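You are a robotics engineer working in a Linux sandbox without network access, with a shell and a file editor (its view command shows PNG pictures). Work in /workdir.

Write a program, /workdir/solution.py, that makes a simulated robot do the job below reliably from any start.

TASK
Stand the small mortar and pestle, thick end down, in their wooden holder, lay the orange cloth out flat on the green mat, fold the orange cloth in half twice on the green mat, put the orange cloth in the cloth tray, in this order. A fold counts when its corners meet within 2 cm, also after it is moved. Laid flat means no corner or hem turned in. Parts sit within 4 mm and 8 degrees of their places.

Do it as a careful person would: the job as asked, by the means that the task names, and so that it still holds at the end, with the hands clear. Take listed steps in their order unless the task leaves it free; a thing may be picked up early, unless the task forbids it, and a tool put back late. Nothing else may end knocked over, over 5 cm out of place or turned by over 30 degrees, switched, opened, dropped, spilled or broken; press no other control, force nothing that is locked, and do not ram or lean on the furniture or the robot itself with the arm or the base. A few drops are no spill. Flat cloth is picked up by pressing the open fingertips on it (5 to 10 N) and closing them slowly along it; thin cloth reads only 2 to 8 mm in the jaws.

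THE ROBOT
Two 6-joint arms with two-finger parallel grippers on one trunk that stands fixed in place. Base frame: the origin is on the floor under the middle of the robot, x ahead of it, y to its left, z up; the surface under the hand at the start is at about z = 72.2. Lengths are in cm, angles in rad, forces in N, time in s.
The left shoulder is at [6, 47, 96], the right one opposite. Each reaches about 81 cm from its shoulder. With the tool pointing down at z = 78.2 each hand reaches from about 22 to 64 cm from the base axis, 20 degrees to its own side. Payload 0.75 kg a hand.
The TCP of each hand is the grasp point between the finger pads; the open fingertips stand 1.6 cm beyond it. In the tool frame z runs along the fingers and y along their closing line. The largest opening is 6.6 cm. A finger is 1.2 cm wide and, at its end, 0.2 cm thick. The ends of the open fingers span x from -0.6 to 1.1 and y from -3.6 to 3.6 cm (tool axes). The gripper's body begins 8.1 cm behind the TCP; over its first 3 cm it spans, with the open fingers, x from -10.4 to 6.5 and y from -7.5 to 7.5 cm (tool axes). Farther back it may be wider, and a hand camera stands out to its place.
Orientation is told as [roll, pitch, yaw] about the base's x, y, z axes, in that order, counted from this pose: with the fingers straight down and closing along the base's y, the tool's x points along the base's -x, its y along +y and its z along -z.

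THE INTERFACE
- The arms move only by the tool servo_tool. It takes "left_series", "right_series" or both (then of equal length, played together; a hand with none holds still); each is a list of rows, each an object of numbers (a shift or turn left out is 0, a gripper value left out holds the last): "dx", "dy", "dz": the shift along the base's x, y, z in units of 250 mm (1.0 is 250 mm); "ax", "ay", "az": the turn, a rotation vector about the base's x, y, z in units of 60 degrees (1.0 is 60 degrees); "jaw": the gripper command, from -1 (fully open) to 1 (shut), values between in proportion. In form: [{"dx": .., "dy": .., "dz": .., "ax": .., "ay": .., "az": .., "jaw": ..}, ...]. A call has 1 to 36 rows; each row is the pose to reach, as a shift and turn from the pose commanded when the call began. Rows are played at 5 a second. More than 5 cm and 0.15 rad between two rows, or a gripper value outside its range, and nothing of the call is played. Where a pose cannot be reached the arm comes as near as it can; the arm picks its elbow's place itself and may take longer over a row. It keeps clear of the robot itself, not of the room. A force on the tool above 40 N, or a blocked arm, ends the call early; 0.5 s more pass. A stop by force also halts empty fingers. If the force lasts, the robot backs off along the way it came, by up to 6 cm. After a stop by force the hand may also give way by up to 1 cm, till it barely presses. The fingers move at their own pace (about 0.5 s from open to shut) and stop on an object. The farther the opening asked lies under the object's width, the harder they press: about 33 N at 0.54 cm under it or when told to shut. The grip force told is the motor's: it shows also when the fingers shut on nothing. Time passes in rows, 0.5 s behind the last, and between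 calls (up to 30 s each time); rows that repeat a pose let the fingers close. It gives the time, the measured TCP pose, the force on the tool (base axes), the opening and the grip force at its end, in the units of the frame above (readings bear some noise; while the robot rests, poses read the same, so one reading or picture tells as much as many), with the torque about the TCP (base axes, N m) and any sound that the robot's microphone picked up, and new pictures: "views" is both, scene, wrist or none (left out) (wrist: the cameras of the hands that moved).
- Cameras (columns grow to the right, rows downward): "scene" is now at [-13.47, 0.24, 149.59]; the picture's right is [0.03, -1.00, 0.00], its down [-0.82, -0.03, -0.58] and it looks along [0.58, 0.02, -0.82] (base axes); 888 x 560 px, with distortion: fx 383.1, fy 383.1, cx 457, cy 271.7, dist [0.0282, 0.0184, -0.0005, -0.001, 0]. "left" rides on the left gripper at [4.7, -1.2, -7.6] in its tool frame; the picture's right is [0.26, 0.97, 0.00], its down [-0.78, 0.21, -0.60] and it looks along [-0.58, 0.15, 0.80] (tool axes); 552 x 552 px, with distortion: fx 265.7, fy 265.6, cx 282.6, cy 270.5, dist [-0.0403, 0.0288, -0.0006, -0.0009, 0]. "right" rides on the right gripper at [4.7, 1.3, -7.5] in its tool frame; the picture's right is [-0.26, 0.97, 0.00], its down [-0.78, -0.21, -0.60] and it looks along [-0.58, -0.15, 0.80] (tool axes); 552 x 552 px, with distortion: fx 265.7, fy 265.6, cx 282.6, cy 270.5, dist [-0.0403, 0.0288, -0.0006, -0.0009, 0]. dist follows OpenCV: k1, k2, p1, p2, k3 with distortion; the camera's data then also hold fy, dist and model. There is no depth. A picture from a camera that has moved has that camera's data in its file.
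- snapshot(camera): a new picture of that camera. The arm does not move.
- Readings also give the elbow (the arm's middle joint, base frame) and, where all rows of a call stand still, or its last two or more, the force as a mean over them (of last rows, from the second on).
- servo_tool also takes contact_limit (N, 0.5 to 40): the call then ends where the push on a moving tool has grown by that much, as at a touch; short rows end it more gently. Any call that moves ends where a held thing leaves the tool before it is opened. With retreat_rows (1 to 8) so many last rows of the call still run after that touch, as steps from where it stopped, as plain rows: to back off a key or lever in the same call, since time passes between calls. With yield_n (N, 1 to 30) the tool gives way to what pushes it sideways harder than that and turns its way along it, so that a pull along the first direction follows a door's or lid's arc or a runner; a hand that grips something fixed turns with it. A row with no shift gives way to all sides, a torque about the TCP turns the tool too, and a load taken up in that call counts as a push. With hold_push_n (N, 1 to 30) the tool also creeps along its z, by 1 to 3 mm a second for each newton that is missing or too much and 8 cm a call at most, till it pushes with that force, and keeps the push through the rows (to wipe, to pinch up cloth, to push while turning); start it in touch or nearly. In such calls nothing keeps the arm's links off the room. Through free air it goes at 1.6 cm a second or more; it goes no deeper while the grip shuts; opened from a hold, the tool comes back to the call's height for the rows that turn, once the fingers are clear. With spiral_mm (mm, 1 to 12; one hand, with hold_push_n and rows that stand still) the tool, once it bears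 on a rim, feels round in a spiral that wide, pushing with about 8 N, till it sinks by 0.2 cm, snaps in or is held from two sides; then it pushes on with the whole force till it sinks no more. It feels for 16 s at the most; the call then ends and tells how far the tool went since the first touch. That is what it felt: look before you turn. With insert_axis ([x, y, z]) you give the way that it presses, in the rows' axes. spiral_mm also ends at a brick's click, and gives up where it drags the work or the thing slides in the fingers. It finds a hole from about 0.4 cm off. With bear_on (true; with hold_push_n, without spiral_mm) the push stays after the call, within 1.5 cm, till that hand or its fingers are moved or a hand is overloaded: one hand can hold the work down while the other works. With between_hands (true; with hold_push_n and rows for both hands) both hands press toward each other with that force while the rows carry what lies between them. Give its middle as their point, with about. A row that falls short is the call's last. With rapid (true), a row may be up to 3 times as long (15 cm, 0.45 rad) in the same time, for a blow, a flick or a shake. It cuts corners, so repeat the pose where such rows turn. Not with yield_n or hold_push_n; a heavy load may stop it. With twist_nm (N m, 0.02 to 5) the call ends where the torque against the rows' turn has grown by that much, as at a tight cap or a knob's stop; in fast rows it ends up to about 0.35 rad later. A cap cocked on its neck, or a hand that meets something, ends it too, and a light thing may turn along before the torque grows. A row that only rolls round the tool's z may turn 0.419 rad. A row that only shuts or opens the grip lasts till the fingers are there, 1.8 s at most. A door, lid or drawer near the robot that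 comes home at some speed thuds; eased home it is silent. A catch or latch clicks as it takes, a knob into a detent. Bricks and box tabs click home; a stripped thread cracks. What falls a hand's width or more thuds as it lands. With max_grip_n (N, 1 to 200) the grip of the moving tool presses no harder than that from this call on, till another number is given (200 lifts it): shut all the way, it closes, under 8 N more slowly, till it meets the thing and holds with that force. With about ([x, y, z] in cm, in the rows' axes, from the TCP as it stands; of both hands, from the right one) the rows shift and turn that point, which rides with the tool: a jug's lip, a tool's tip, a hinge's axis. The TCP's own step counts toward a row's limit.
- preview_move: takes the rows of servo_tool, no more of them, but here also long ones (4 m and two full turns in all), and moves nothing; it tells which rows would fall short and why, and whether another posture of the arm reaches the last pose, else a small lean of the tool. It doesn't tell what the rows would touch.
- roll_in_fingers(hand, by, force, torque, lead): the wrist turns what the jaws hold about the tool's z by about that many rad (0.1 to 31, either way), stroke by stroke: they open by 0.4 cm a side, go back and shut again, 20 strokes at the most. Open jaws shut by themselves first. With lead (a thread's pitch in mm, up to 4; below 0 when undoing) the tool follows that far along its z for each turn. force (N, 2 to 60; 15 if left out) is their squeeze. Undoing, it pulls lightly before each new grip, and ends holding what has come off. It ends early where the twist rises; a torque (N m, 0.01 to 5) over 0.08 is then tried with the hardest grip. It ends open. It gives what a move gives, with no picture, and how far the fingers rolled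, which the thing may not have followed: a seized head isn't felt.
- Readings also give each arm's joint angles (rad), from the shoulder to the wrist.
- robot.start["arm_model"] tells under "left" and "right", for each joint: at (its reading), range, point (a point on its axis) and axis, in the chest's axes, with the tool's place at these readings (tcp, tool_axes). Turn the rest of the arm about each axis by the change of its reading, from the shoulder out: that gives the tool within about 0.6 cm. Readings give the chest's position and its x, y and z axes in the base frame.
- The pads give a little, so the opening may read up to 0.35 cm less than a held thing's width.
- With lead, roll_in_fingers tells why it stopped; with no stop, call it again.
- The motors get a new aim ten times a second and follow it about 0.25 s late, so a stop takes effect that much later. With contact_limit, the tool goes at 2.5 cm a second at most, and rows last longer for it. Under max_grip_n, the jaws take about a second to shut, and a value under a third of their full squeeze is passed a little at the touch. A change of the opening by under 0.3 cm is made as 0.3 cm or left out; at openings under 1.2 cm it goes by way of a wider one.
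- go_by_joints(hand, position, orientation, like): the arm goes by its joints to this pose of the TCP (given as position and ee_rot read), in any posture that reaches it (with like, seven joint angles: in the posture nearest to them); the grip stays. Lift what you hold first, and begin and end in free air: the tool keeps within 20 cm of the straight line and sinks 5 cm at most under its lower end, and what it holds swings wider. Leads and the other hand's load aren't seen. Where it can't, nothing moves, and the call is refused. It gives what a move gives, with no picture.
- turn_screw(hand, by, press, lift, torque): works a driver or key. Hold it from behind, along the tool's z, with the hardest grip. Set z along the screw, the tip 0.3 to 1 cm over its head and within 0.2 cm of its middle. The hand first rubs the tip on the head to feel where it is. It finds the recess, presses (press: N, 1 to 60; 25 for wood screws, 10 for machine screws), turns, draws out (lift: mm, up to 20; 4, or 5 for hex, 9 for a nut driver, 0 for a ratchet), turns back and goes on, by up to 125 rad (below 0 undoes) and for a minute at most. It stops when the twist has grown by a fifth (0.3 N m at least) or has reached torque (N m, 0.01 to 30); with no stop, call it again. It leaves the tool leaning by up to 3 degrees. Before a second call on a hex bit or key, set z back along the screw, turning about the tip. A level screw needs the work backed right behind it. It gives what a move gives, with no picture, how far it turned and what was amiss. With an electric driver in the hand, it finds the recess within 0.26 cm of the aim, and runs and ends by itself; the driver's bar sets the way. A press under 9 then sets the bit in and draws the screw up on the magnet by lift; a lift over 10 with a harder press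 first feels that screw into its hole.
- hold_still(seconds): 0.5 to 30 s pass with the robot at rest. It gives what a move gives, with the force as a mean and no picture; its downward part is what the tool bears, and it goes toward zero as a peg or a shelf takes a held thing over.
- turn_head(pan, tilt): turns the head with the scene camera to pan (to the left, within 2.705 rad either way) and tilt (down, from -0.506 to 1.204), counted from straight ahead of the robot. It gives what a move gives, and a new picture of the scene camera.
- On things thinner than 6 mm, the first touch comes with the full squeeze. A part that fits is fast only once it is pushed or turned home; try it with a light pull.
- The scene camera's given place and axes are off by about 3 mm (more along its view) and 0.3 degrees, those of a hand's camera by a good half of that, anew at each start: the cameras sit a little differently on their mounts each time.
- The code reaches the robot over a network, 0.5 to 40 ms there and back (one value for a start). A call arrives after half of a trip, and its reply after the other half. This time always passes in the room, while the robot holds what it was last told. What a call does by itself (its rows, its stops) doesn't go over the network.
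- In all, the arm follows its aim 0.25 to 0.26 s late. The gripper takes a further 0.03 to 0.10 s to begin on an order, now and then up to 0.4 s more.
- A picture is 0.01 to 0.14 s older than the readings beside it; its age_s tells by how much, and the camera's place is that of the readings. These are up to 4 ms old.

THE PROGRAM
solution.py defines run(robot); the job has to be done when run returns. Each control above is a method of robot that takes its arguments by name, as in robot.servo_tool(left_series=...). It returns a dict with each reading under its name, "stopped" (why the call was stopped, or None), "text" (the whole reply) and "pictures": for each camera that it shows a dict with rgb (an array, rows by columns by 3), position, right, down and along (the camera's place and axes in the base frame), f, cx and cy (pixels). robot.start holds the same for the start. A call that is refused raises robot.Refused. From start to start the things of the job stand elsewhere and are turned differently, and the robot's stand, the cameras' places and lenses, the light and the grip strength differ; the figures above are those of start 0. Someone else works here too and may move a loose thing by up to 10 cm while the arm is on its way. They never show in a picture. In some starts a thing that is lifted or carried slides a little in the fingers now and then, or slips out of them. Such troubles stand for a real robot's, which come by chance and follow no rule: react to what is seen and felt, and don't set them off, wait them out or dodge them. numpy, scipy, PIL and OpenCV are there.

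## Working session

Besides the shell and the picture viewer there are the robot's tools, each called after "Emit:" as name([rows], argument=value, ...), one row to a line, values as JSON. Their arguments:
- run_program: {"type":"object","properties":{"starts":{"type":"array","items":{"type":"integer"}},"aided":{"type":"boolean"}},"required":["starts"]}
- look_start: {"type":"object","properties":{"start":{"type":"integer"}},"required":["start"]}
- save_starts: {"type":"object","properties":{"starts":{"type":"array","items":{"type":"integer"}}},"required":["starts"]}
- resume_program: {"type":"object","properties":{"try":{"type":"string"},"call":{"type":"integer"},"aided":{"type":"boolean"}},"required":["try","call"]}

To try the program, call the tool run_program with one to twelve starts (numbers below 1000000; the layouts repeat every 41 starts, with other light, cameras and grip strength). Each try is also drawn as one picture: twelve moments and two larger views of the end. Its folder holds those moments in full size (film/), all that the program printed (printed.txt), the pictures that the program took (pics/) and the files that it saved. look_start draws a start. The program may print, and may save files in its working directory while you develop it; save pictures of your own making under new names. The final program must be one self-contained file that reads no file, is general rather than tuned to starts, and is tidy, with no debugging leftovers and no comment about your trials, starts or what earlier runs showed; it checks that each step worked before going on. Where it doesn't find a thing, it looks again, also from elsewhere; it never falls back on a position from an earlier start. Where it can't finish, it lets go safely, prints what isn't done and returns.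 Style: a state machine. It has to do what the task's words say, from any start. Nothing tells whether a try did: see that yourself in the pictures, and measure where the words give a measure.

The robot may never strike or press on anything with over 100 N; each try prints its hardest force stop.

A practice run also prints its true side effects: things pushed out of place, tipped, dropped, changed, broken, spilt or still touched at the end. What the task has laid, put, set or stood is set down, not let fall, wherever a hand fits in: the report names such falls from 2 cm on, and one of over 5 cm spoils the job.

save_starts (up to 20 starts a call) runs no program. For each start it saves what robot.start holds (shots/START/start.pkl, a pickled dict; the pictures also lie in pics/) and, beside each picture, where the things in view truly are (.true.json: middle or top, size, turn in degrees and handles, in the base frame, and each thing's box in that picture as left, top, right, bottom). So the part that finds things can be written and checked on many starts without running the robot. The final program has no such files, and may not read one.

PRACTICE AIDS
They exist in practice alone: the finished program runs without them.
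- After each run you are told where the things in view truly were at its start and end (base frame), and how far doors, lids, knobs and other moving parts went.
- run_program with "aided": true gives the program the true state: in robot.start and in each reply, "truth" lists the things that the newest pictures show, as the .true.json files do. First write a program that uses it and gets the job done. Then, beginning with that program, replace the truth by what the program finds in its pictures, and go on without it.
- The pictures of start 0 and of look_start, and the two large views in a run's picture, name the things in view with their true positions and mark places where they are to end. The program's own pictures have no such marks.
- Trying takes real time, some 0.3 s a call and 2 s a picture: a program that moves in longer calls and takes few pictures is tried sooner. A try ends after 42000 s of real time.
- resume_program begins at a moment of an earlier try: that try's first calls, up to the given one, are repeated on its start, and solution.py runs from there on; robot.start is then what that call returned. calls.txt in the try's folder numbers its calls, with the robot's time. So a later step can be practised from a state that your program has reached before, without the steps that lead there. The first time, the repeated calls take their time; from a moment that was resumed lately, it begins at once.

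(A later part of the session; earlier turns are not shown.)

```bash
cd /workdir && cat src/50_cloth.py src/60_handle.py
```

```text
# ---------------------------------------------------------------- seeing the cloth

CLOTH_SIDE = 31.2


def warmth(view):
    """How orange each pixel is: below zero on the mat, about zero on grey, and -1 where it is as dark as a finger."""
    red, green, blue = channels(view)
    warm = np.log(red * red / (green * blue)).astype(np.float32)
    vivid = red[(warm > 0.9) & (red > 110)]
    level = np.median(vivid) if len(vivid) > 200 else 180.0
    return np.where((warm < 0) | (red > level * np.interp(warm, (0.5, 1.5), (0.7, 0.4))), np.maximum(warm, -0.9), -1)


def cloth_outline(view, bench, around=None, z=MAT_Z + 0.2):
    """Outline of the largest orange patch on the table, or round one place, as if it lay at the given height."""
    middle, half, step = (bench.mat[:2] + (1, 7), (26, 53), 0.2) if around is None else (around, (8, 8), 0.1)
    grid = grid_round(middle, half, step, z)
    mask = sample(warmth(view), view.pixels(grid)) > np.where(bench.covers("mat", grid, -1.5), 0.15, 0.52)
    mask &= ~bench.covers("holder", grid, 1.5)
    found = outlines(cv2.morphologyEx(mask.astype(np.uint8), cv2.MORPH_CLOSE, disk(2)), 10 / step ** 2)
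    if not found:
        return None
    return resampled(gaussian_filter1d(found[0] * step + grid[0, 0, :2], 1, axis=0, mode="wrap"))


def area_of(outline):
    return cv2.contourArea(outline.astype(np.float32))


def inner_angles(outline, reach=4.0):
    steps = int(reach / OUTLINE_STEP)
    return (bearing(np.roll(outline, steps, 0) - outline) - bearing(np.roll(outline, -steps, 0) - outline)) % (2 * np.pi)


def tips_of(outline):
    """Indices of the outline's pointed places."""
    angles = gaussian_filter1d(inner_angles(outline, 3.0), 1, mode="wrap")
    sharpest = np.min([np.roll(angles, k) for k in range(-8, 9)], 0)
    return np.nonzero((angles <= sharpest) & (angles < 2.6))[0]


def depth_inside(outline, points):
    contour = outline.astype(np.float32)
    return np.array([cv2.pointPolygonTest(contour, point, True) for point in np.asarray(points, float).tolist()])


def places_inside(outline, margin, step):
    low, high = outline.min(0), outline.max(0)
    places = np.mgrid[low[0]:high[0]:step, low[1]:high[1]:step].reshape(2, -1).T
    return places[depth_inside(outline, places) > margin]


def shading(view, outline):
    """A function that tells how much darker than its level parts the cloth looks in given places."""
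    red = channels(view)[0]

    def brightness(places):
        return sample(red, view.pixels(np.insert(places, 2, MAT_Z + 0.2, axis=-1)))

    level = np.percentile(brightness(places_inside(outline, 0.5, 0.8)), 65)
    return lambda places: 1 - brightness(places) / level


def likely_hems(outline, shade):
    """Stretches between tips: how unlike a whole hem, or else a diagonal, each looks, its ends, and the angles there."""
    angles = inner_angles(outline)
    for first, second in product(tips_of(outline), repeat=2):
        ends, at_ends = outline[[first, second]], angles[[first, second]]
        inward, length = left_of(unit(ends[1] - ends[0])), norm(ends[1] - ends[0])
        between = np.roll(outline, -first, 0)[:(second - first) % len(outline) + 1]
        offsets = np.abs((between - ends[0]) @ inward)
        if length > 14 and max(offsets[12], offsets[-13]) < 2.2:
            rounded = np.clip(shade(between[6:-6] + 0.5 * inward).mean() - 0.06, 0, 0.1)
            as_hem = 0.06 * abs(length - CLOTH_SIDE) + 0.2 * max(0, length - CLOTH_SIDE - 1)
            as_hem += 0.8 * np.abs(at_ends - 1.62).sum() + 0.3 * offsets.max() + 10 * rounded
            yield min(as_hem, 1.8 + 0.1 * max(0, 38 - length) + 0.1 * offsets.max()), ends, at_ends


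def rectangle_of(outline):
    """Near right, far right, far left and near left corner of the four lines that an outline follows."""
    angle = wrap(np.radians(cv2.minAreaRect(outline.astype(np.float32))[2]), np.pi / 2)
    lines = []
    for normal in turned(MAT_NORMALS, angle):
        out, along = outline @ normal, outline @ left_of(normal)
        central = np.abs(2 * along - along.max() - along.min()) < 0.8 * np.ptp(along)
        lines.append(fit_line(outline[central & (out > out.max() - 0.3 * np.ptp(out))]))
    return np.array([crossing(lines[i - 1], lines[i]) for i in range(4)])


def side_lengths(corners):
    return norm(np.roll(corners, -1, 0) - corners)


def forward_of(corners):
    return unit(corners[1] + corners[2] - corners[0] - corners[3])


def tucks_of(outline, shade, darkest):
    """Where a nearly square cloth is turned in or up: the place that it should reach, the way there, and how far."""
    corners = rectangle_of(outline)
    lengths, middle = side_lengths(corners), corners.mean(0)
    ways = unit(np.roll(corners, -1, 0) - corners)
    shares = np.linspace(0.05, 0.95, 5)
    hems = [corners[i] + np.outer(shares * lengths[i], ways[i]) for i in range(4)]
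    unevenness = [shade(hems[i] + np.arange(0.5, 4, 0.25)[:, None, None] * left_of(ways[i])).std(0).sum() for i in range(4)]
    for i in np.argsort(unevenness)[::-1]:
        missing = CLOTH_SIDE - np.interp(shares, (0, 1), lengths[[i - 1, i - 3]])
        if missing.max() > 1.4:
            out = -left_of(ways[i])
            return [(place + short * out, out, short) for place, short in zip(hems[i], missing) if short > 0.8]
    places = places_inside(outline, 0.5, 0.25)
    dark = places[(shade(places) > darkest) & (depth_inside(outline, places) < 4)]
    tucks = []
    for corner, depth in zip(corners, depth_inside(outline, corners)):
        near = norm(dark - corner) < 7
        if depth < -1.2 or near.sum() > 6:
            tucks.append((corner, unit(corner - middle), max(1.5, -depth)))
        dark = dark[~near]
    return tucks + [(place, -left_of(way), 1.5) for hem, way in zip(hems, ways) for place in hem[1:-1]
                    if np.sum(norm(dark - place) < 4) > 15]


def tip_near(view, bench, xy, reach=4.0):
    """The cloth's tip near a place, seen from close by, or None."""
    outline = cloth_outline(view, bench, xy)
    tips = [] if outline is None else [i for i in tips_of(outline) if norm(outline[i] - xy) < reach]
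    if not tips:
        return None
    angles = inner_angles(outline)
    best = min(tips, key=lambda i: norm(outline[i] - xy) + 2 * angles[i])
    sides = [fit_line(np.roll(outline, -best, 0)[way * np.arange(4, 15)]) for way in (1, -1)]
    sharp = crossing(*sides)
    return sharp if norm(sharp - outline[best]) < 1.0 else outline[best]


def hem_near(view, bench, xy, out):
    """Where a line through a place leaves the cloth on its way out, seen from close by."""
    outline = cloth_outline(view, bench, xy)
    edge = np.empty((0, 2)) if outline is None else outline - xy
    edge = edge[(np.abs(edge @ left_of(out)) < 0.7) & (np.abs(edge @ out) < 3)] @ out
    if not len(edge):
        raise Trouble("the cloth is not where it was")
    return xy + out * edge.max()


def far_corner(view, bench, xy, along, out):
    """Where a corner near a place lies, going by the hem that runs along from it, as its tip may curl up; or None."""
    tip = tip_near(view, bench, xy, 6.0)
    return None if tip is None else 0.35 * tip + 0.65 * (hem_near(view, bench, tip + 7 * along, out) - 7 * along)


def edge_depths(view, corner, normals):
    """How far inside either side of a corner the thin shadow of a layer's edge runs."""
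    step = 0.05
    depths = grid_round(np.full(2, 2.5), (3, 3), step, 0.0)[..., :2]
    pixels = view.pixels(np.insert(corner - depths @ normals, 2, MAT_Z + 0.3, axis=-1))
    cloth = cv2.erode((sample(warmth(view), pixels) > 0.15).astype(np.uint8), disk(5))
    level = cv2.GaussianBlur(sample(np.log(channels(view, 0.5)[0]), pixels), (0, 0), 1.0)
    slope = np.stack(np.gradient(level, step)[::-1], -1) * cloth[..., None]
    offsets, found = grid_round(np.zeros(2), (1.5, 1.5), step, 0.0)[..., :2], np.zeros(2)
    for way in heading(np.linspace(-0.3, np.pi / 2 + 0.3, 22)):
        narrow, wide = (np.exp(-(offsets @ way / width) ** 2 - (offsets @ left_of(way)) ** 2) for width in (0.06, 0.35))
        edges = cv2.filter2D(slope @ way, -1, narrow / narrow.sum() - wide / wide.sum()) > 0.22
        found[way.argmax()] = depths[edges][:, way.argmax()].max(initial=found[way.argmax()])
    return found


def corner_outline(view, bench, corners, i):
    """The outline round a corner in a close picture, the ways out of its two sides, and where these sides cross."""
    normals = unit(corners[i] - corners[[i - 1, i - 3]])
    outline = cloth_outline(view, bench, corners[i])
    if outline is None or norm(outline - corners[i]).min() > 4:
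        raise Trouble("a corner of the cloth is missing")
    near = outline[norm(outline - corners[i]) < 4.5]
    return near, normals, np.linalg.solve(normals, (near @ normals.T).max(0))


def corner_turned_in(view, bench, corners, i):
    near, _, outer = corner_outline(view, bench, corners, i)
    return norm(near - outer).min() > 1.15


def notch_near(view, bench, corner):
    """The step in the outline, if any, where one layer's corner stands out beyond another's side."""
    outline = cloth_outline(view, bench, corner)
    hollow = np.where(norm(outline - corner) < 4, inner_angles(outline, 0.5) - np.pi, 0)
    return outline[hollow >= max(hollow.max(), 0.46)]


def layer_ends(view, bench, corners, i):
    """The places at a corner where a close picture shows layers to end; the last is that of the top layer."""
    near, normals, outer = corner_outline(view, bench, corners, i)
    tips = near[np.argmax(near @ (normals + 0.35 * normals[::-1]).T, 0)]
    return np.vstack([tips, notch_near(view, bench, outer), outer - edge_depths(view, outer, normals) @ normals])


def corner_gap(ends, covered):
    """How far apart the layers' ends lie, among themselves and from a corner that was seen before they covered it."""
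    gap = norm(ends[:, None] - ends).max()
    return gap if covered is None else max(gap, norm(ends - covered).max() - 0.4)


# ---------------------------------------------------------------- handling the cloth

LAYER = 0.2
BITE = 2.6
OVERHANG = 0.9
DEEP_OVERHANG = 2.4
PINCH_FORCE = 5.0
SLIDE_FORCE = 3.0
PRESS_DRIFT = 0.3
HEM_SLACK = 0.35
NEAR_HEM_X = 27.2
NEAR_END_X = 30.0


class Pinch:
    """A hold on a hem by a tip: one fingertip presses the cloth, and its hem climbs the other as they close."""

    GAP = 0.7
    DRAWN_TO = 2.0

    def __init__(self, hand, tip, along, out, layers, inset):
        self.hand, self.tip, self.along, self.out = hand, tip, along, out
        self.layers, self.bite, self.overhang = layers, BITE, OVERHANG
        self.hem = tip + along * inset
        self.lean, self.facing = 0.0, 1

    @property
    def opening(self):
        return self.bite + self.GAP

    @property
    def spot(self):
        """Where the fingers meet."""
        return self.hem + self.out * (self.GAP - self.DRAWN_TO)

    def posed(self, xy, z, tilt, angle=0.0):
        """The hand's pose with the hem turned by an angle and the fingers tilted toward the way out."""
        usual = -0.8 * SIDE[self.hand]
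        yaw = usual + wrap(bearing(self.facing * self.along) - usual)
        return pose(xy, z, yaw + angle, turned(self.lean * self.along + tilt * self.out, angle))

    def closing(self, opening):
        """The pose in which one fingertip is on the table and the other on the pressed cloth."""
        tilt = (0.15 * self.layers - 0.05) / max(opening, 1.5)
        middle = self.spot + self.out * min(opening / 2, self.DRAWN_TO - opening / 2)
        return self.posed(middle, MAT_Z + LAYER + 0.4 * self.lean, -tilt)

    def as_ramp(self, xy, height, opening=FULL_OPENING):
        """The pose in which the outer fingertip is in a place and its finger slopes, with the inner one above."""
        middle = self.posed(xy, MAT_Z + height, -0.55)
        across = tool_axes(middle)[:, 1]
        middle[:3] += across * np.sign(across[2]) * opening / 2
        return middle

    def lifted(self, inward, height):
        return self.posed(self.spot - inward * self.out, MAT_Z + height, 0.0)

    def fits(self, rig, bench, most_lean=0.5, spare=0.5):
        """Leans the hand along the hem till it reaches and has room; tells whether that worked."""
        arm = rig.arms[self.hand]
        least_lean = self.lean if self.lean > 0.1 else -most_lean
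        for self.lean in sorted(np.arange(least_lean, most_lean, 0.04), key=lambda lean: abs(lean - self.lean)):
            poses = [raised(self.closing(opening), -0.3) for opening in (self.opening, self.DRAWN_TO, 0.0)]
            if all(bench.has_room(each, self.opening, spare=spare - 0.5)
                   and arm.can_take(shifted(each, spare * arm.outward(each))) for each in poses):
                return True
        return False

    def aim(self, view, bench):
        """Moves the pinch to where a close picture shows its tip and hem."""
        tip = tip_near(view, bench, self.tip)
        if tip is not None:
            self.tip, self.hem = tip, self.hem + tip - self.tip
        self.hem = hem_near(view, bench, self.hem, self.out)


def inset_at(angle):
    """How far from a tip of this angle the inner fingertip is still on the cloth."""
    return 1.2 + BITE / np.tan(np.clip(angle, 0.8, np.pi / 2))


def squaring(pair):
    """The turn that brings two pinches abreast of each other."""
    return -bearing(left_of(pair[0].along))


def side_pinches(rig, bench, ends, layers, insets):
    """Pinches at both ends of a side that runs counter-clockwise round the cloth, left hand's first, or None."""
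    way = unit(ends[1] - ends[0])
    for lean, *facings in product((0.05, 0.2, 0.28, 0.36, 0.45), (1, -1), (1, -1)):
        for hands in [HANDS] * int(way[1] < 0.2) + [HANDS[::-1]] * int(way[1] > -0.2):
            pair = sorted((Pinch(hand, tip, along, -left_of(way), layers, inset)
                           for hand, tip, along, inset in zip(hands, ends, (way, -way), insets)),
                          key=lambda pinch: pinch.hand)
            for pinch, facing in zip(pair, facings):
                pinch.facing, pinch.lean = facing, lean
            if all(abs(pinch.closing(0.0)[3] + squaring(pair)) < 2 and pinch.fits(rig, bench) for pinch in pair) \
                    and hands_apart([pinch.closing(0.0) for pinch in pair]):
                return pair
    return None


def astride(rig, bench, hands, places, way, z):
    """A hand and its pose at the first place, with level fingertips that close along a way and suit all places."""
    for lean, hand, half in product(sorted(0.05 * np.arange(-13, 14), key=abs), hands, (0, np.pi)):
        usual = -0.8 * SIDE[hand]
        yaw = usual + wrap(wrap(bearing(left_of(way)) - usual, np.pi) + half)
        poses = [pose(xy, z + 0.4 * abs(lean), yaw, lean * left_of(way)) for xy in places]
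        if all(bench.has_room(each, FULL_OPENING) and rig.arms[hand].can_take(raised(each, -0.5)) for each in poses):
            return hand, poses[0]
    return None, None


def touch_down(rig, starts, opening):
    """Brings the fingertips down on the cloth."""
    far = any(norm((rig.arms[hand].goal - start)[:3]) > 9 for hand, start in starts.items())
    travel(rig, {hand: [backed_off(start, 10)] * far + [raised(start, 3.5)] for hand, start in starts.items()},
           openings=dict.fromkeys(starts, opening))
    rig.move({hand: raised(start, 0.1) for hand, start in starts.items()}, speed=6, touching=True)


def work_fingers(rig, posing, openings, force):
    """Takes pressed fingertips through a series of openings; posing gives each hand's pose for an opening."""
    end = openings[-1]
    openings = np.pad(openings, (3, 2), "edge")
    tracks = {}
    for hand, pose_at in posing.items():
        aims = rig.arms[hand].commands([pose_at(each) for each in np.r_[openings[1:], end]], pressing=True)
        tracks[hand] = [(*aim, each) for aim, each in zip(aims, openings)]
    if rig.play(tracks, hold_push_n=force):
        rig.grip(dict.fromkeys(posing, end), steps=1 + int(end))
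    for hand, pose_at in posing.items():
        rig.arms[hand].goal = pose_at(end)


def hover_over(rig, bench, pinches):
    """Brings the open hands above their pinches and aims these from there."""
    hovers = {pinch.hand: backed_off(pinch.closing(pinch.opening), 7) for pinch in pinches}
    travel(rig, {hand: [raised(hover, np.clip(rig.arms[hand].goal[2] - hover[2], 0, 5)), hover]
                 for hand, hover in hovers.items()}, openings=dict.fromkeys(hovers, FULL_OPENING))
    for pinch in pinches:
        pinch.aim(rig.look(pinch.hand), bench)


def take_hems(rig, bench, pinches):
    """Pinches hems and lifts them a little; a hand that comes up empty tries again with a larger bite."""
    for _ in range(4):
        hover_over(rig, bench, pinches)
        for pinch in pinches:
            if not pinch.fits(rig, bench, 0.7, spare=0.0):
                raise Trouble("there is no room to take the cloth")
        opening = pinches[0].opening
        touch_down(rig, {pinch.hand: pinch.closing(opening) for pinch in pinches}, opening)
        work_fingers(rig, {pinch.hand: pinch.closing for pinch in pinches}, np.linspace(opening, 0, 9), PINCH_FORCE)
        for pinch in pinches:
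            drift = (rig.arms[pinch.hand].measured()[:2] - pinch.spot) @ pinch.along
            pinch.hem = pinch.hem + (max(drift, 0.0) + HEM_SLACK) * pinch.along
        for _ in range(3):
            if not rig.move(reachable(rig, {pinch.hand: raised(pinch.closing(0.0), 2.5) for pinch in pinches}), speed=8):
                break
        pinches = [pinch for pinch in pinches if not holds(rig, pinch.hand)]
        if not pinches:
            return
        for pinch in pinches:
            pinch.bite += 0.35
    raise Trouble("the fingers do not get hold of the cloth")


def gauge_holds(rig, bench, pinches, corners):
    """Draws the cloth taut, to feel how far apart its hem lets the hands go and to see how much they have gathered."""
    taut = {pinch.hand: shifted(pinch.lifted(-1.8, 1.6), -1.3 * pinch.along) for pinch in pinches}
    rig.move(reachable(rig, taut), speed=4, touching=True)
    outline = cloth_outline(rig.look("scene"), bench)
    if outline is None:
        raise Trouble("the far hem is not in sight")
    for pinch, far, length in zip(pinches, rectangle_of(outline)[[2, 1]], side_lengths(corners)[[2, 0]]):
        fingers = rig.arms[pinch.hand].measured()[:2]
        gauged, usual = np.clip(length - (fingers - far) @ pinch.out - 0.5, 0.5, 4.0), 0.4 + 0.9 * pinch.layers
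        pinch.overhang = usual + 0.4 * (gauged - usual)
        shift = ((fingers - pinch.spot) @ pinch.along + HEM_SLACK) * pinch.along
        pinch.tip, pinch.hem = pinch.tip + shift, pinch.hem + shift


def iron(rig, bench, planted, way, layers):
    """Holds the cloth down with one fingertip while the other smooths its top layer along a way, if there is room."""
    first = 1.3
    hands = sorted(HANDS, key=lambda hand: -SIDE[hand] * planted[1])
    hand, start = astride(rig, bench, hands, planted + np.outer((first, FULL_OPENING), way) / 2, way, MAT_Z + layers * LAYER)

    def posed(opening):
        return shifted(start, way * (opening - first) / 2, way * 0.1 * layers / max(opening, 2.0))

    if hand:
        withdraw(rig, [OTHER[hand]])
        touch_down(rig, {hand: posed(first)}, first)
        work_fingers(rig, {hand: posed}, np.linspace(first, FULL_OPENING, 10), SLIDE_FORCE)
        travel(rig, {hand: raised(rig.arms[hand].goal, 3.5)})


def press_tip(rig, bench, tip, out):
    """Presses the top layer's tip down on the folded cloth with the shut fingers, coming from inside."""
    hand, down = astride(rig, bench, HANDS, [tip - 0.5 * out], out, MAT_Z + 4 * LAYER)
    if hand:
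        withdraw(rig, [OTHER[hand]])
        travel(rig, {hand: down + pose(-out, 4)}, openings={hand: 0.0})
        rig.move({hand: [down + pose(-out, 1.5), raised(down, 0.1)]}, speed=4, touching=True)
        rig.grip({hand: 0.0}, steps=6, hold_push_n=SLIDE_FORCE)
        travel(rig, {hand: raised(down, 4)}, speed=6)


def carry(rig, paths, speed=14.0):
    """Moves hands that hold the cloth, and makes sure that they still do."""
    paths = reachable(rig, paths)
    for _ in range(3):
        stopped = rig.move(paths, speed=speed)
        if not all(holds(rig, hand) for hand in paths):
            raise Trouble("the cloth slipped out of the fingers")
        if not stopped:
            return
        hand = next(iter(paths))
        nearest = np.argmin(norm(np.array(paths[hand])[:, :3] - rig.arms[hand].goal[:3]))
        paths = {hand: path[nearest:] for hand, path in paths.items()}
    raise Trouble(stopped)


def take_both_layers(rig, bench, corners):
    """Takes the near end of the once folded cloth by both corners, and returns the pinches.

    The right hand lifts the closed corner till the hems are taut, and the left slips a finger under both of them.
    """
    ahead = forward_of(corners)
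    opened = Pinch("left", corners[3], -left_of(ahead), -ahead, 2, 3.6)
    closed = Pinch("right", corners[0], left_of(ahead), -ahead, 2, 1.5)
    opened.lean, closed.lean, closed.facing = 0.25, 0.26, -1
    take_hems(rig, bench, [closed])
    closed.lean = 0.45
    carry(rig, {"right": closed.lifted(0.5, 2.8)}, speed=8)
    hover_over(rig, bench, [opened])
    tip = opened.tip
    drawn = ((tip - closed.tip) @ opened.along + side_lengths(corners)[3]) * opened.along
    for height in np.arange(5.0, 12.6, 1.25):
        carry(rig, {"right": closed.lifted(0.7 * height - 1, height)}, speed=8)
        tip = tip_near(rig.look("left"), bench, tip)
        if tip is None:
            raise Trouble("the open corner is not in sight")
        if (tip - opened.tip) @ opened.along > 1.3:
            break
    beside = tip + opened.along * 0.31 * ((rig.arms["right"].goal[:2] - tip) @ opened.along)
    before, under = beside - ahead, beside + ahead * ((opened.hem - beside) @ ahead + DEEP_OVERHANG)
    opened.tip, opened.hem, opened.overhang = opened.tip - drawn, opened.hem - drawn, DEEP_OVERHANG
    travel(rig, {"left": [opened.as_ramp(before - opened.along, 5), opened.as_ramp(before, 2.5),
                          opened.as_ramp(before, 0.6)]}, speed=8)
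    travel(rig, {"left": opened.as_ramp(under, 0.6)}, speed=5)
    carry(rig, {"right": [closed.lifted(1.5, 4.5), closed.lifted(1.0, 2.5)]}, speed=8)
    travel(rig, {"left": opened.as_ramp(opened.hem + (DEEP_OVERHANG + 0.3) * ahead, 0.6)}, speed=5)
    rig.move({"left": opened.as_ramp(opened.hem + DEEP_OVERHANG * ahead, 0.8, 0.0)}, openings={"left": 0.0}, least_time=2)
    rig.grip({"left": 0.0}, steps=2)
    gauge_holds(rig, bench, (opened, closed), corners)
    carry(rig, {pinch.hand: pinch.lifted(5.0, 10.0 - pinch.overhang) for pinch in (opened, closed)}, speed=8)
    if left_behind(rig.look("left"), opened):
        raise Trouble("one layer of the cloth was left behind")
    return opened, closed


def left_behind(view, pinch):
    """Whether cloth still lies where a lifted hem has been."""
    places = pinch.hem + np.mgrid[-3:0:0.2, -3:4:0.2].reshape(2, -1).T @ [pinch.out, pinch.along]
    return np.sum(sample(warmth(view), view.pixels(np.insert(places, 2, MAT_Z, axis=-1))) > 0.3) > 15


def drop_hems(rig, hands, way):
    """Opens the fingers just above the table and strokes the upright hems over, so that they fall flat."""
    starts = {hand: rig.arms[hand].goal for hand in hands}
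    rig.move(reachable(rig, {hand: shifted(start, 0.5 * way) for hand, start in starts.items()}),
             openings=dict.fromkeys(hands, 1.6))
    rig.move(reachable(rig, {hand: shifted(start, (BITE + 1.4) * way, 0.1 * way) for hand, start in starts.items()}),
             speed=6)


def slip_out(rig, way):
    """Lifts the upper of the tilted fingers and draws the lower from under the hems, which sink flat."""
    starts = {hand: arm.goal for hand, arm in rig.arms.items()}
    travel(rig, {hand: start + pose(-0.55 * way, 0.55) for hand, start in starts.items()},
           openings=dict.fromkeys(HANDS, 1.6), least_time=0.6)
    travel(rig, {hand: start + pose(3 * way, 1.8) for hand, start in starts.items()}, speed=5)


def laying_curve(run, drop):
    """Ways gone and heights left along which a hanging cloth comes down stretched."""
    shares = np.linspace(0, 1, 9)
    return zip(run * shares, drop * (1 - shares ** 1.25) ** 0.8)


def slide(rig, bench, outline, middle, goal, angle):
    """Slides the cloth under two fingertips so that its middle comes to the goal, turned by an angle."""
    spots = places_inside(outline, 2.6, 0.7) - middle
    furthest = bench.mat[0] + MAT_HALF[0] + 1 - norm(outline - middle).max()
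    detour = min(0.0, furthest - (middle[0] + goal[0]) / 2) * min(1.0, abs(angle)) * AHEAD
    shares = np.linspace(0, 1, 7)
    middles = middle + np.outer(shares, goal - middle) + np.outer(np.sin(np.pi * shares), detour)

    def path_of(hand, lean, skew):
        arm = rig.arms[hand]
        way = SIDE[hand] * heading(np.pi / 2 - angle / 2 + skew) + 0.5 * unit(goal - middle) * AHEAD * (abs(angle) < 0.2)
        for spot in spots[np.argsort(0.1 * norm(spots) - spots @ way)]:
            places = np.array([at + turned(spot, share * angle) for at, share in zip(middles, shares)])
            if norm(places - arm.shoulder[:2]).max() < 67 and places[:, 0].min() > DECK_X + 5:
                path = [arm.within_reach(pose(xy, MAT_Z + 2 * LAYER, yaw, lean * arm.outward(xy)))
                        for xy, yaw in zip(places, (shares - 0.5) * angle - 0.8 * SIDE[hand])]
                if all(bench.has_room(each, 0.0) for each in path):
                    return path
        return None

    for lean, skew in product((0.3, 0.55, 0.8), (0.0, 0.9, -0.9)):
        paths = {hand: path_of(hand, lean, skew) for hand in HANDS}
        if all(paths.values()) and all(map(hands_apart, zip(*paths.values()))):
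            break
    else:
        raise Trouble("the hands cannot slide the cloth from where it lies")
    shut = dict.fromkeys(HANDS, 0.0)
    touch_down(rig, {hand: path[0] for hand, path in paths.items()}, 0.0)
    rig.grip(shut, steps=2, hold_push_n=SLIDE_FORCE)
    taut = {hand: [shifted(each, -PRESS_DRIFT * rig.arms[hand].outward(each)) for each in path[1:]]
            for hand, path in paths.items()}
    rig.move(taut, speed=8, touching=True, hold_push_n=SLIDE_FORCE)
    withdraw(rig)


def twirl(rig, bench, middle, goal, angle):
    """Slides the folded cloth to the goal under the right hand's open fingertips, and turns it there."""
    arm = rig.arms["right"]
    yaw, z = bearing(arm.outward(middle)), bench.floor(middle) + 3 * LAYER
    path = reachable(rig, {"right": [pose(middle, z, yaw), pose(goal, z, yaw + 0.2 * angle), pose(goal, z, yaw + angle)]})
    touch_down(rig, {"right": path["right"][0]}, FULL_OPENING)
    rig.grip({"right": FULL_OPENING}, steps=2, hold_push_n=SLIDE_FORCE)
    rig.move(path, speed=8, touching=True, hold_push_n=SLIDE_FORCE)
```

```bash
cd /workdir && cat dev/e41.py dev/e42.py dev/b; ls runs/100_start217; grep -v -e seek_piece -e find_circle runs/100_start217/log.txt | cut -c1-200 | head -80
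```

```text
def main(robot):
    job,name=restore('/workdir/runs/098_start217/ck/054.pkl')
    state=getattr(job,name); n=0
    while state and state.__name__!='judge_cloth' and n<16: state=job.step(state); n+=1
DEV_STATES=999; DEV_REAL=5400
_gh=gauge_holds; _cy=carry; _cg=corner_gap; _so2=slip_out; _fg3=Job.fold_gap
def gauge_holds(rig,bench,pinches,corners):
    _gh(rig,bench,pinches,corners); SPY.layers=pinches[0].layers
    if SPY.layers==2: rig.look('left'); say('PIC gauge')
def carry(rig,paths,speed=14.0):
    p=np.atleast_2d(paths.get('left',np.zeros(6)))
    if speed==10 and len(p)==3 and p[-1,2]<76 and SPY.layers==2:
        _cy(rig,{h:q[:2] for h,q in paths.items()},speed); rig.look('left'); say('PIC late'); tc('late')
        paths={h:q[2:] for h,q in paths.items()}
    _cy(rig,paths,speed)
def slip_out(rig,way):
    if SPY.layers==2: rig.look('left'); say('PIC held')
    _so2(rig,way)
    if SPY.layers==2: rig.look('left'); say('PIC free')
def _fg4(self,layers): SPY.ncg=0; return _fg3(self,layers)
Job.fold_gap=_fg4
def corner_gap(*a):
    SPY.ncg+=1; g=_cg(*a)
    return 0 if SPY.layers==2 and SPY.ncg==2 else g
def main(robot):
    job=Job(robot); drive(job,job.set_up); say('NOTDONE',job.not_done())
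    while _tm.time()-SPY.t0<DEV_REAL-900:
        job.in_tray,job.refolds,job.nudges=False,0,0; job.start_over(np.zeros(2)); drive(job,job.judge_cloth)
#!/bin/bash
cd /workdir; dev/build.sh dev/xcloth.py dev/xjob.py dev/xpiece.py dev/e34.py dev/e37.py "$@"
calls.txt
ck
film
film.png
log.txt
pics
printed.txt
solution.py
trace.txt
v
[0 t=60 r=0] checkpoint find_piece
[4 t=64 r=5]   spot_pieces ['', '']  [22.17, 29.73] 0.42 -> {'mortar': [[18.42, 31.48, 72.0], [0.0, 0.0, 1.0]], 'pestle': [[24.0, 36.16, 72.0], [0.0, 0.0, 1.0]]} [([18.6, 31.4, 73.7], 0), ([24.2, 36.1
[8 t=67 r=10]   spot_pieces ['', '']  [18.42, 31.48] 0.42 -> {'mortar': [[18.45, 31.46, 72.0], [0.0, 0.0, 1.0]], 'pestle': [[24.02, 36.21, 72.0], [0.0, 0.0, 1.0]]} [([18.6, 31.4, 73.7], 0), ([24.2, 36
[8 t=67 r=10] checkpoint relay_piece
[8 t=67 r=10]   plan_transfer   left mortar [[18.45, 31.46, 72.0], [0.0, 0.0, 1.0]] [[28.0, 0.0, 72.2], [0.0, 0.0, 1.0]] -> None 
[9 t=70 r=12]   plan_transfer   right mortar [[18.45, 31.46, 72.0], [0.0, 0.0, 1.0]] [[28.0, 0.0, 72.2], [0.0, 0.0, 1.0]] -> None 
[10 t=70 r=12] TEXT every row is in reach
[19 t=90 r=33] checkpoint find_piece
[23 t=94 r=40]   spot_pieces ['', '']  [18.45, 31.46] 0.42 -> {'mortar': [[22.18, 26.53, 72.0], [0.0, 0.0, 1.0]], 'pestle': [[25.88, 36.85, 73.0], [0.96, 0.26, 0.0]]} [([22.4, 26.4, 73.7], 0), ([29.6,
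[27 t=97 r=45]   bowl_near ['', ''] [22.15, 26.56, 72.0] -> [22.15, 26.52, 72.0] 
[27 t=97 r=45]   spot_pieces ['', '']  [22.18, 26.53] 0.42 -> {'mortar': [[22.15, 26.52, 72.0], [0.0, 0.0, 1.0]], 'pestle': [[25.92, 36.87, 73.0], [0.97, 0.26, 0.0]]} [([22.4, 26.4, 73.7], 0), ([29.6,
[27 t=97 r=45] checkpoint relay_piece
[28 t=97 r=46] TEXT every row is in reach
[28 t=97 r=46]   plan_transfer   left mortar [[22.15, 26.52, 72.0], [0.0, 0.0, 1.0]] [[28.0, 0.0, 72.2], [0.0, 0.0, 1.0]] -> [[21.88, 26.59, 73.71, -0.26, -0.29, 0.08], [27.73, 0.07, 73.91, -0.26, -0.
[31 t=100 r=49]   lastlook 1.0 [0.03, 0.02, 0.0] [([22.4, 26.4, 73.7], 0), ([29.6, 37.7, 72.9], 94), ([23.0, -28.5, 73.7], 0)]
[31 t=100 r=49]   bowl_near [''] [22.15, 26.52, 72.0] -> [22.19, 26.52, 72.0] 
[31 t=100 r=49]   still_there   mortar [22.15, 26.52, 72.0] [0.0, 0.0, 1.0] -> True 
[38 t=108 r=57]   pick_up   left mortar [[22.15, 26.52, 72.0], [0.0, 0.0, 1.0]] [21.88, 26.59, 73.71, -0.26, -0.29, 0.08] -> [-0.02, 0.0, -0.03] [5.38, 6.6]
[40 t=112 r=62]   convey   left mortar [27.76, 0.06, 73.93, -0.26, -0.29, 0.08] 1.73 -> None ([[-0.11, 0.14, -0.13], [-0.13, 0.14, 0.37]], [5.38, 6.6])
[47 t=118 r=69]   set_down  left [27.76, 0.06, 73.93, -0.26, -0.29, 0.08] 0.0 -> 0.07 [0.07, -0.1, 0.07, 0.0, -0.0, -0.0]
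[51 t=123 r=75] checkpoint find_piece
[56 t=132 r=83]   spot_pieces ['', '']  [27.89, 0.14] 0.42 -> {'mortar': [[28.14, -0.16, 72.2], [0.0, 0.0, 1.0]]} [([28.4, -0.1, 73.9], 0), ([29.6, 37.7, 72.9], 94), ([23.0, -28.5, 73.7], 0)]
[56 t=132 r=83] checkpoint seat_piece
[59 t=135 r=86] TEXT every row is in reach
[59 t=135 r=86]   plan_transfer   right mortar [[28.14, -0.16, 72.2], [0.0, 0.0, 1.0]] [[22.9, -24.24, 72.8], [0.0, 0.0, 1.0]] -> [[27.98, -0.2, 73.72, 0.26, -0.14, -0.04], [22.74, -24.28, 74.32, 0.26
[63 t=139 r=90]   lastlook 1.0 [-0.01, 0.02, 0.0] [([28.4, -0.1, 73.9], 0), ([29.6, 37.7, 72.9], 94), ([23.0, -28.5, 73.7], 0)]
[63 t=139 r=90]   bowl_near [''] [28.14, -0.16, 72.2] -> [28.18, -0.12, 72.2] 
[63 t=139 r=90]   still_there   mortar [28.14, -0.16, 72.2] [0.0, 0.0, 1.0] -> True 
[67 t=144 r=95]   pick_up   right mortar [[28.14, -0.16, 72.2], [0.0, 0.0, 1.0]] [27.98, -0.2, 73.72, 0.26, -0.14, -0.04] -> [0.04, -0.0, -0.09] [6.38, 5.38]
[69 t=148 r=100]   convey   right mortar [22.72, -24.28, 74.42, 0.26, -0.14, -0.04] 1.62 -> None ([[0.17, -0.48, 0.89], [0.18, 0.17, 0.49]], [6.38, 5.38])
[82 t=158 r=115]   set_down  right [22.72, -24.28, 74.42, 0.26, -0.14, -0.04] 1.03 -> -0.31 [-0.07, 0.02, -0.31, 0.01, -0.0, 0.0]
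[86 t=162 r=120] checkpoint check_seat
[90 t=166 r=125]   seated_at ['', '']  mortar -> [23.04, -24.3] 
[90 t=166 r=125] checkpoint find_piece
[95 t=171 r=131]   bowl_near ['', ''] [29.27, 39.36, 72.0] -> None 
[95 t=171 r=131]   spot_pieces ['', '']  [29.3, 37.77] 0.42 -> {'pestle': [[25.87, 36.77, 73.0], [0.96, 0.28, 0.0]]} [([23.2, -24.3, 74.5], 0), ([29.6, 37.7, 72.9], 94), ([23.2, -28.5, 73.7], 0)]
[95 t=171 r=131] checkpoint relay_piece
[96 t=171 r=132] TEXT every row is in reach
[96 t=171 r=132]   plan_transfer   left pestle [[25.87, 36.77, 73.0], [0.96, 0.28, 0.0]] [[28.0, 0.0, 72.2], [0.0, 0.0, 1.0]] -> [[30.76, 38.19, 72.61, 0.28, -0.64, -0.19], [27.89, -0.38, 77.29, -1.86
[98 t=175 r=136]   lastlook 0.91 [-0.25, -0.04, 0.0] [([23.2, -24.3, 74.5], 0), ([29.6, 37.7, 72.9], 94), ([23.2, -28.5, 73.7], 0)]
[98 t=175 r=136]   still_there   pestle [25.87, 36.77, 73.0] [0.96, 0.28, 0.0] -> True 
[102 t=181 r=171]   pick_up   left pestle [[25.87, 36.77, 73.0], [0.96, 0.28, 0.0]] [30.76, 38.19, 72.61, 0.28, -0.64, -0.19] -> [-0.09, 0.0, 0.07] [1.3, 6.36]
[104 t=188 r=214]   convey   left pestle [27.86, -0.48, 77.31, -1.86, -0.26, -0.86] 5.11 -> None ([[-0.05, 0.2, -0.05], [0.1, 0.17, 0.23]], [1.27, 6.36])
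[110 t=193 r=244]   set_down  left [27.86, -0.48, 77.31, -1.86, -0.26, -0.86] 0.0 -> 0.37 [0.28, -0.18, 0.37, -0.0, 0.01, -0.0]
[114 t=199 r=269] checkpoint find_piece
[119 t=207 r=278]   bowl_near ['', ''] [31.05, 0.95, 72.2] -> None 
[119 t=207 r=279]   spot_pieces ['', '']  [27.95, 0.2] 0.42 -> {'pestle': [[28.79, 0.71, 72.2], [0.0, 0.0, 1.0]]} [None, ([28.9, 0.4, 76.3], 9), ([23.2, -28.5, 73.7], 0)]
[119 t=207 r=279] checkpoint seat_piece
[122 t=211 r=283] TEXT every row is in reach
[122 t=211 r=283]   plan_transfer   right pestle [[28.79, 0.71, 72.2], [0.0, 0.0, 1.0]] [[23.04, -33.31, 72.8], [0.0, 0.0, 1.0]] -> [[28.79, 0.71, 75.8, 0.26, 0.0, 0.0], [23.04, -33.31, 76.4, 0.26, 0.
[127 t=216 r=288]   lastlook 0.54 [0.28, 0.07, 0.0] [None, ([28.9, 0.4, 76.3], 9), ([23.2, -28.5, 73.7], 0)]
[127 t=216 r=288]   still_there   pestle [28.79, 0.71, 72.2] [0.0, 0.0, 1.0] -> True 
[132 t=223 r=310]   pick_up   right pestle [[28.79, 0.71, 72.2], [0.0, 0.0, 1.0]] [28.79, 0.71, 75.8, 0.26, 0.0, 0.0] -> [0.04, -0.0, -0.03] [3.89, 1.56]
[134 t=227 r=329]   convey   right pestle [23.0, -33.32, 76.43, 0.26, 0.0, 0.0] 3.63 -> None ([[0.1, -0.19, 0.27], [-0.08, 0.19, 0.54]], [3.89, 1.56])
[144 t=234 r=339]   set_down  right [23.0, -33.32, 76.43, 0.26, 0.0, 0.0] 2.37 -> 1.89 [0.06, -0.12, 1.89, 0.0, -0.0, -0.0]
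[144 t=234 r=339] checkpoint put_back
[146 t=239 r=349]   convey   right pestle [28.79, 0.71, 75.8, 0.26, 0.0, 0.0] 3.6 -> None ([[0.1, -0.19, 0.27], [-0.07, -0.11, -0.37]], [3.89, 1.56])
[154 t=245 r=380]   set_down  right [28.79, 0.71, 75.8, 0.26, 0.0, 0.0] 0.0 -> -0.01 [0.24, 0.27, -0.01, 0.0, 0.01, 0.01]
[158 t=250 r=403] checkpoint find_piece
[162 t=253 r=408]   bowl_near ['', ''] [32.26, 1.88, 72.2] -> None 
[162 t=253 r=409]   spot_pieces ['', '']  [28.79, 0.71] 0.42 -> {'pestle': [[29.97, 1.4, 73.2], [0.59, 0.81, 0.0]]} [([23.1, -24.3, 74.5], 0), ([32.1, 4.1, 73.5], 97), ([23.2, -28.5, 73.7], 0)]
[167 t=262 r=418]   bowl_near ['', ''] [32.29, 1.86, 72.2] -> None 
[167 t=262 r=419]   spot_pieces ['', '']  [32.04, 4.22] 0.42 -> {'pestle': [[29.92, 1.37, 73.2], [0.59, 0.81, 0.0]]} [([23.1, -24.3, 74.5], 0), ([32.1, 4.1, 73.5], 97), ([23.2, -28.5, 73.7], 0)]
[167 t=262 r=419] checkpoint relay_piece
[168 t=262 r=420] TEXT every row is in reach
[168 t=262 r=420]   plan_transfer   left pestle [[29.92, 1.37, 73.2], [0.59, 0.81, 0.0]] [[28.0, 0.0, 72.2], [0.0, 0.0, 1.0]] -> [[32.9, 5.42, 72.86, -2.2, -0.49, -0.66], [27.66, -0.05, 77.23, 0.14, -
[170 t=268 r=425]   lastlook 0.82 [-2.34, -3.44, 0.0] [([23.1, -24.3, 74.5], 0), ([32.1, 4.1, 73.5], 97), ([23.2, -28.5, 73.7], 0)]
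[170 t=268 r=425]   still_there   pestle [29.92, 1.37, 73.2] [0.59, 0.81, 0.0] -> False 
[170 t=268 r=425] TROUBLE Trouble the pestle is not where it was @ relay_piece take_piece pick_up
[171 t=268 r=426] checkpoint recover
[174 t=276 r=432] checkpoint survey
[175 t=276 r=433]   find_holder   -> [[22.92, -28.66], 1.54] [([23.1, -24.3, 74.5], 0), ([32.1, 4.1, 73.5], 97), ([23.2, -28.5, 73.7], 0)]
[176 t=276 r=435]   find_tray   -> [[39.03, -29.45], -0.08] 
[177 t=276 r=437] LOOK 225 [[16.35, 53.93, 38.47, 13.82], [-0.57, -15.79, -14.13, -0.1]] ([[36.8, 2.4, 72.5], [24.0, 5.2, 72.7], [49.3, 2.1, 73.6], [35.0, 5.3, 72.3]], 0.24, 77.1)
[177 t=276 r=437] end
```

View /workdir/runs/100_start217/film.png

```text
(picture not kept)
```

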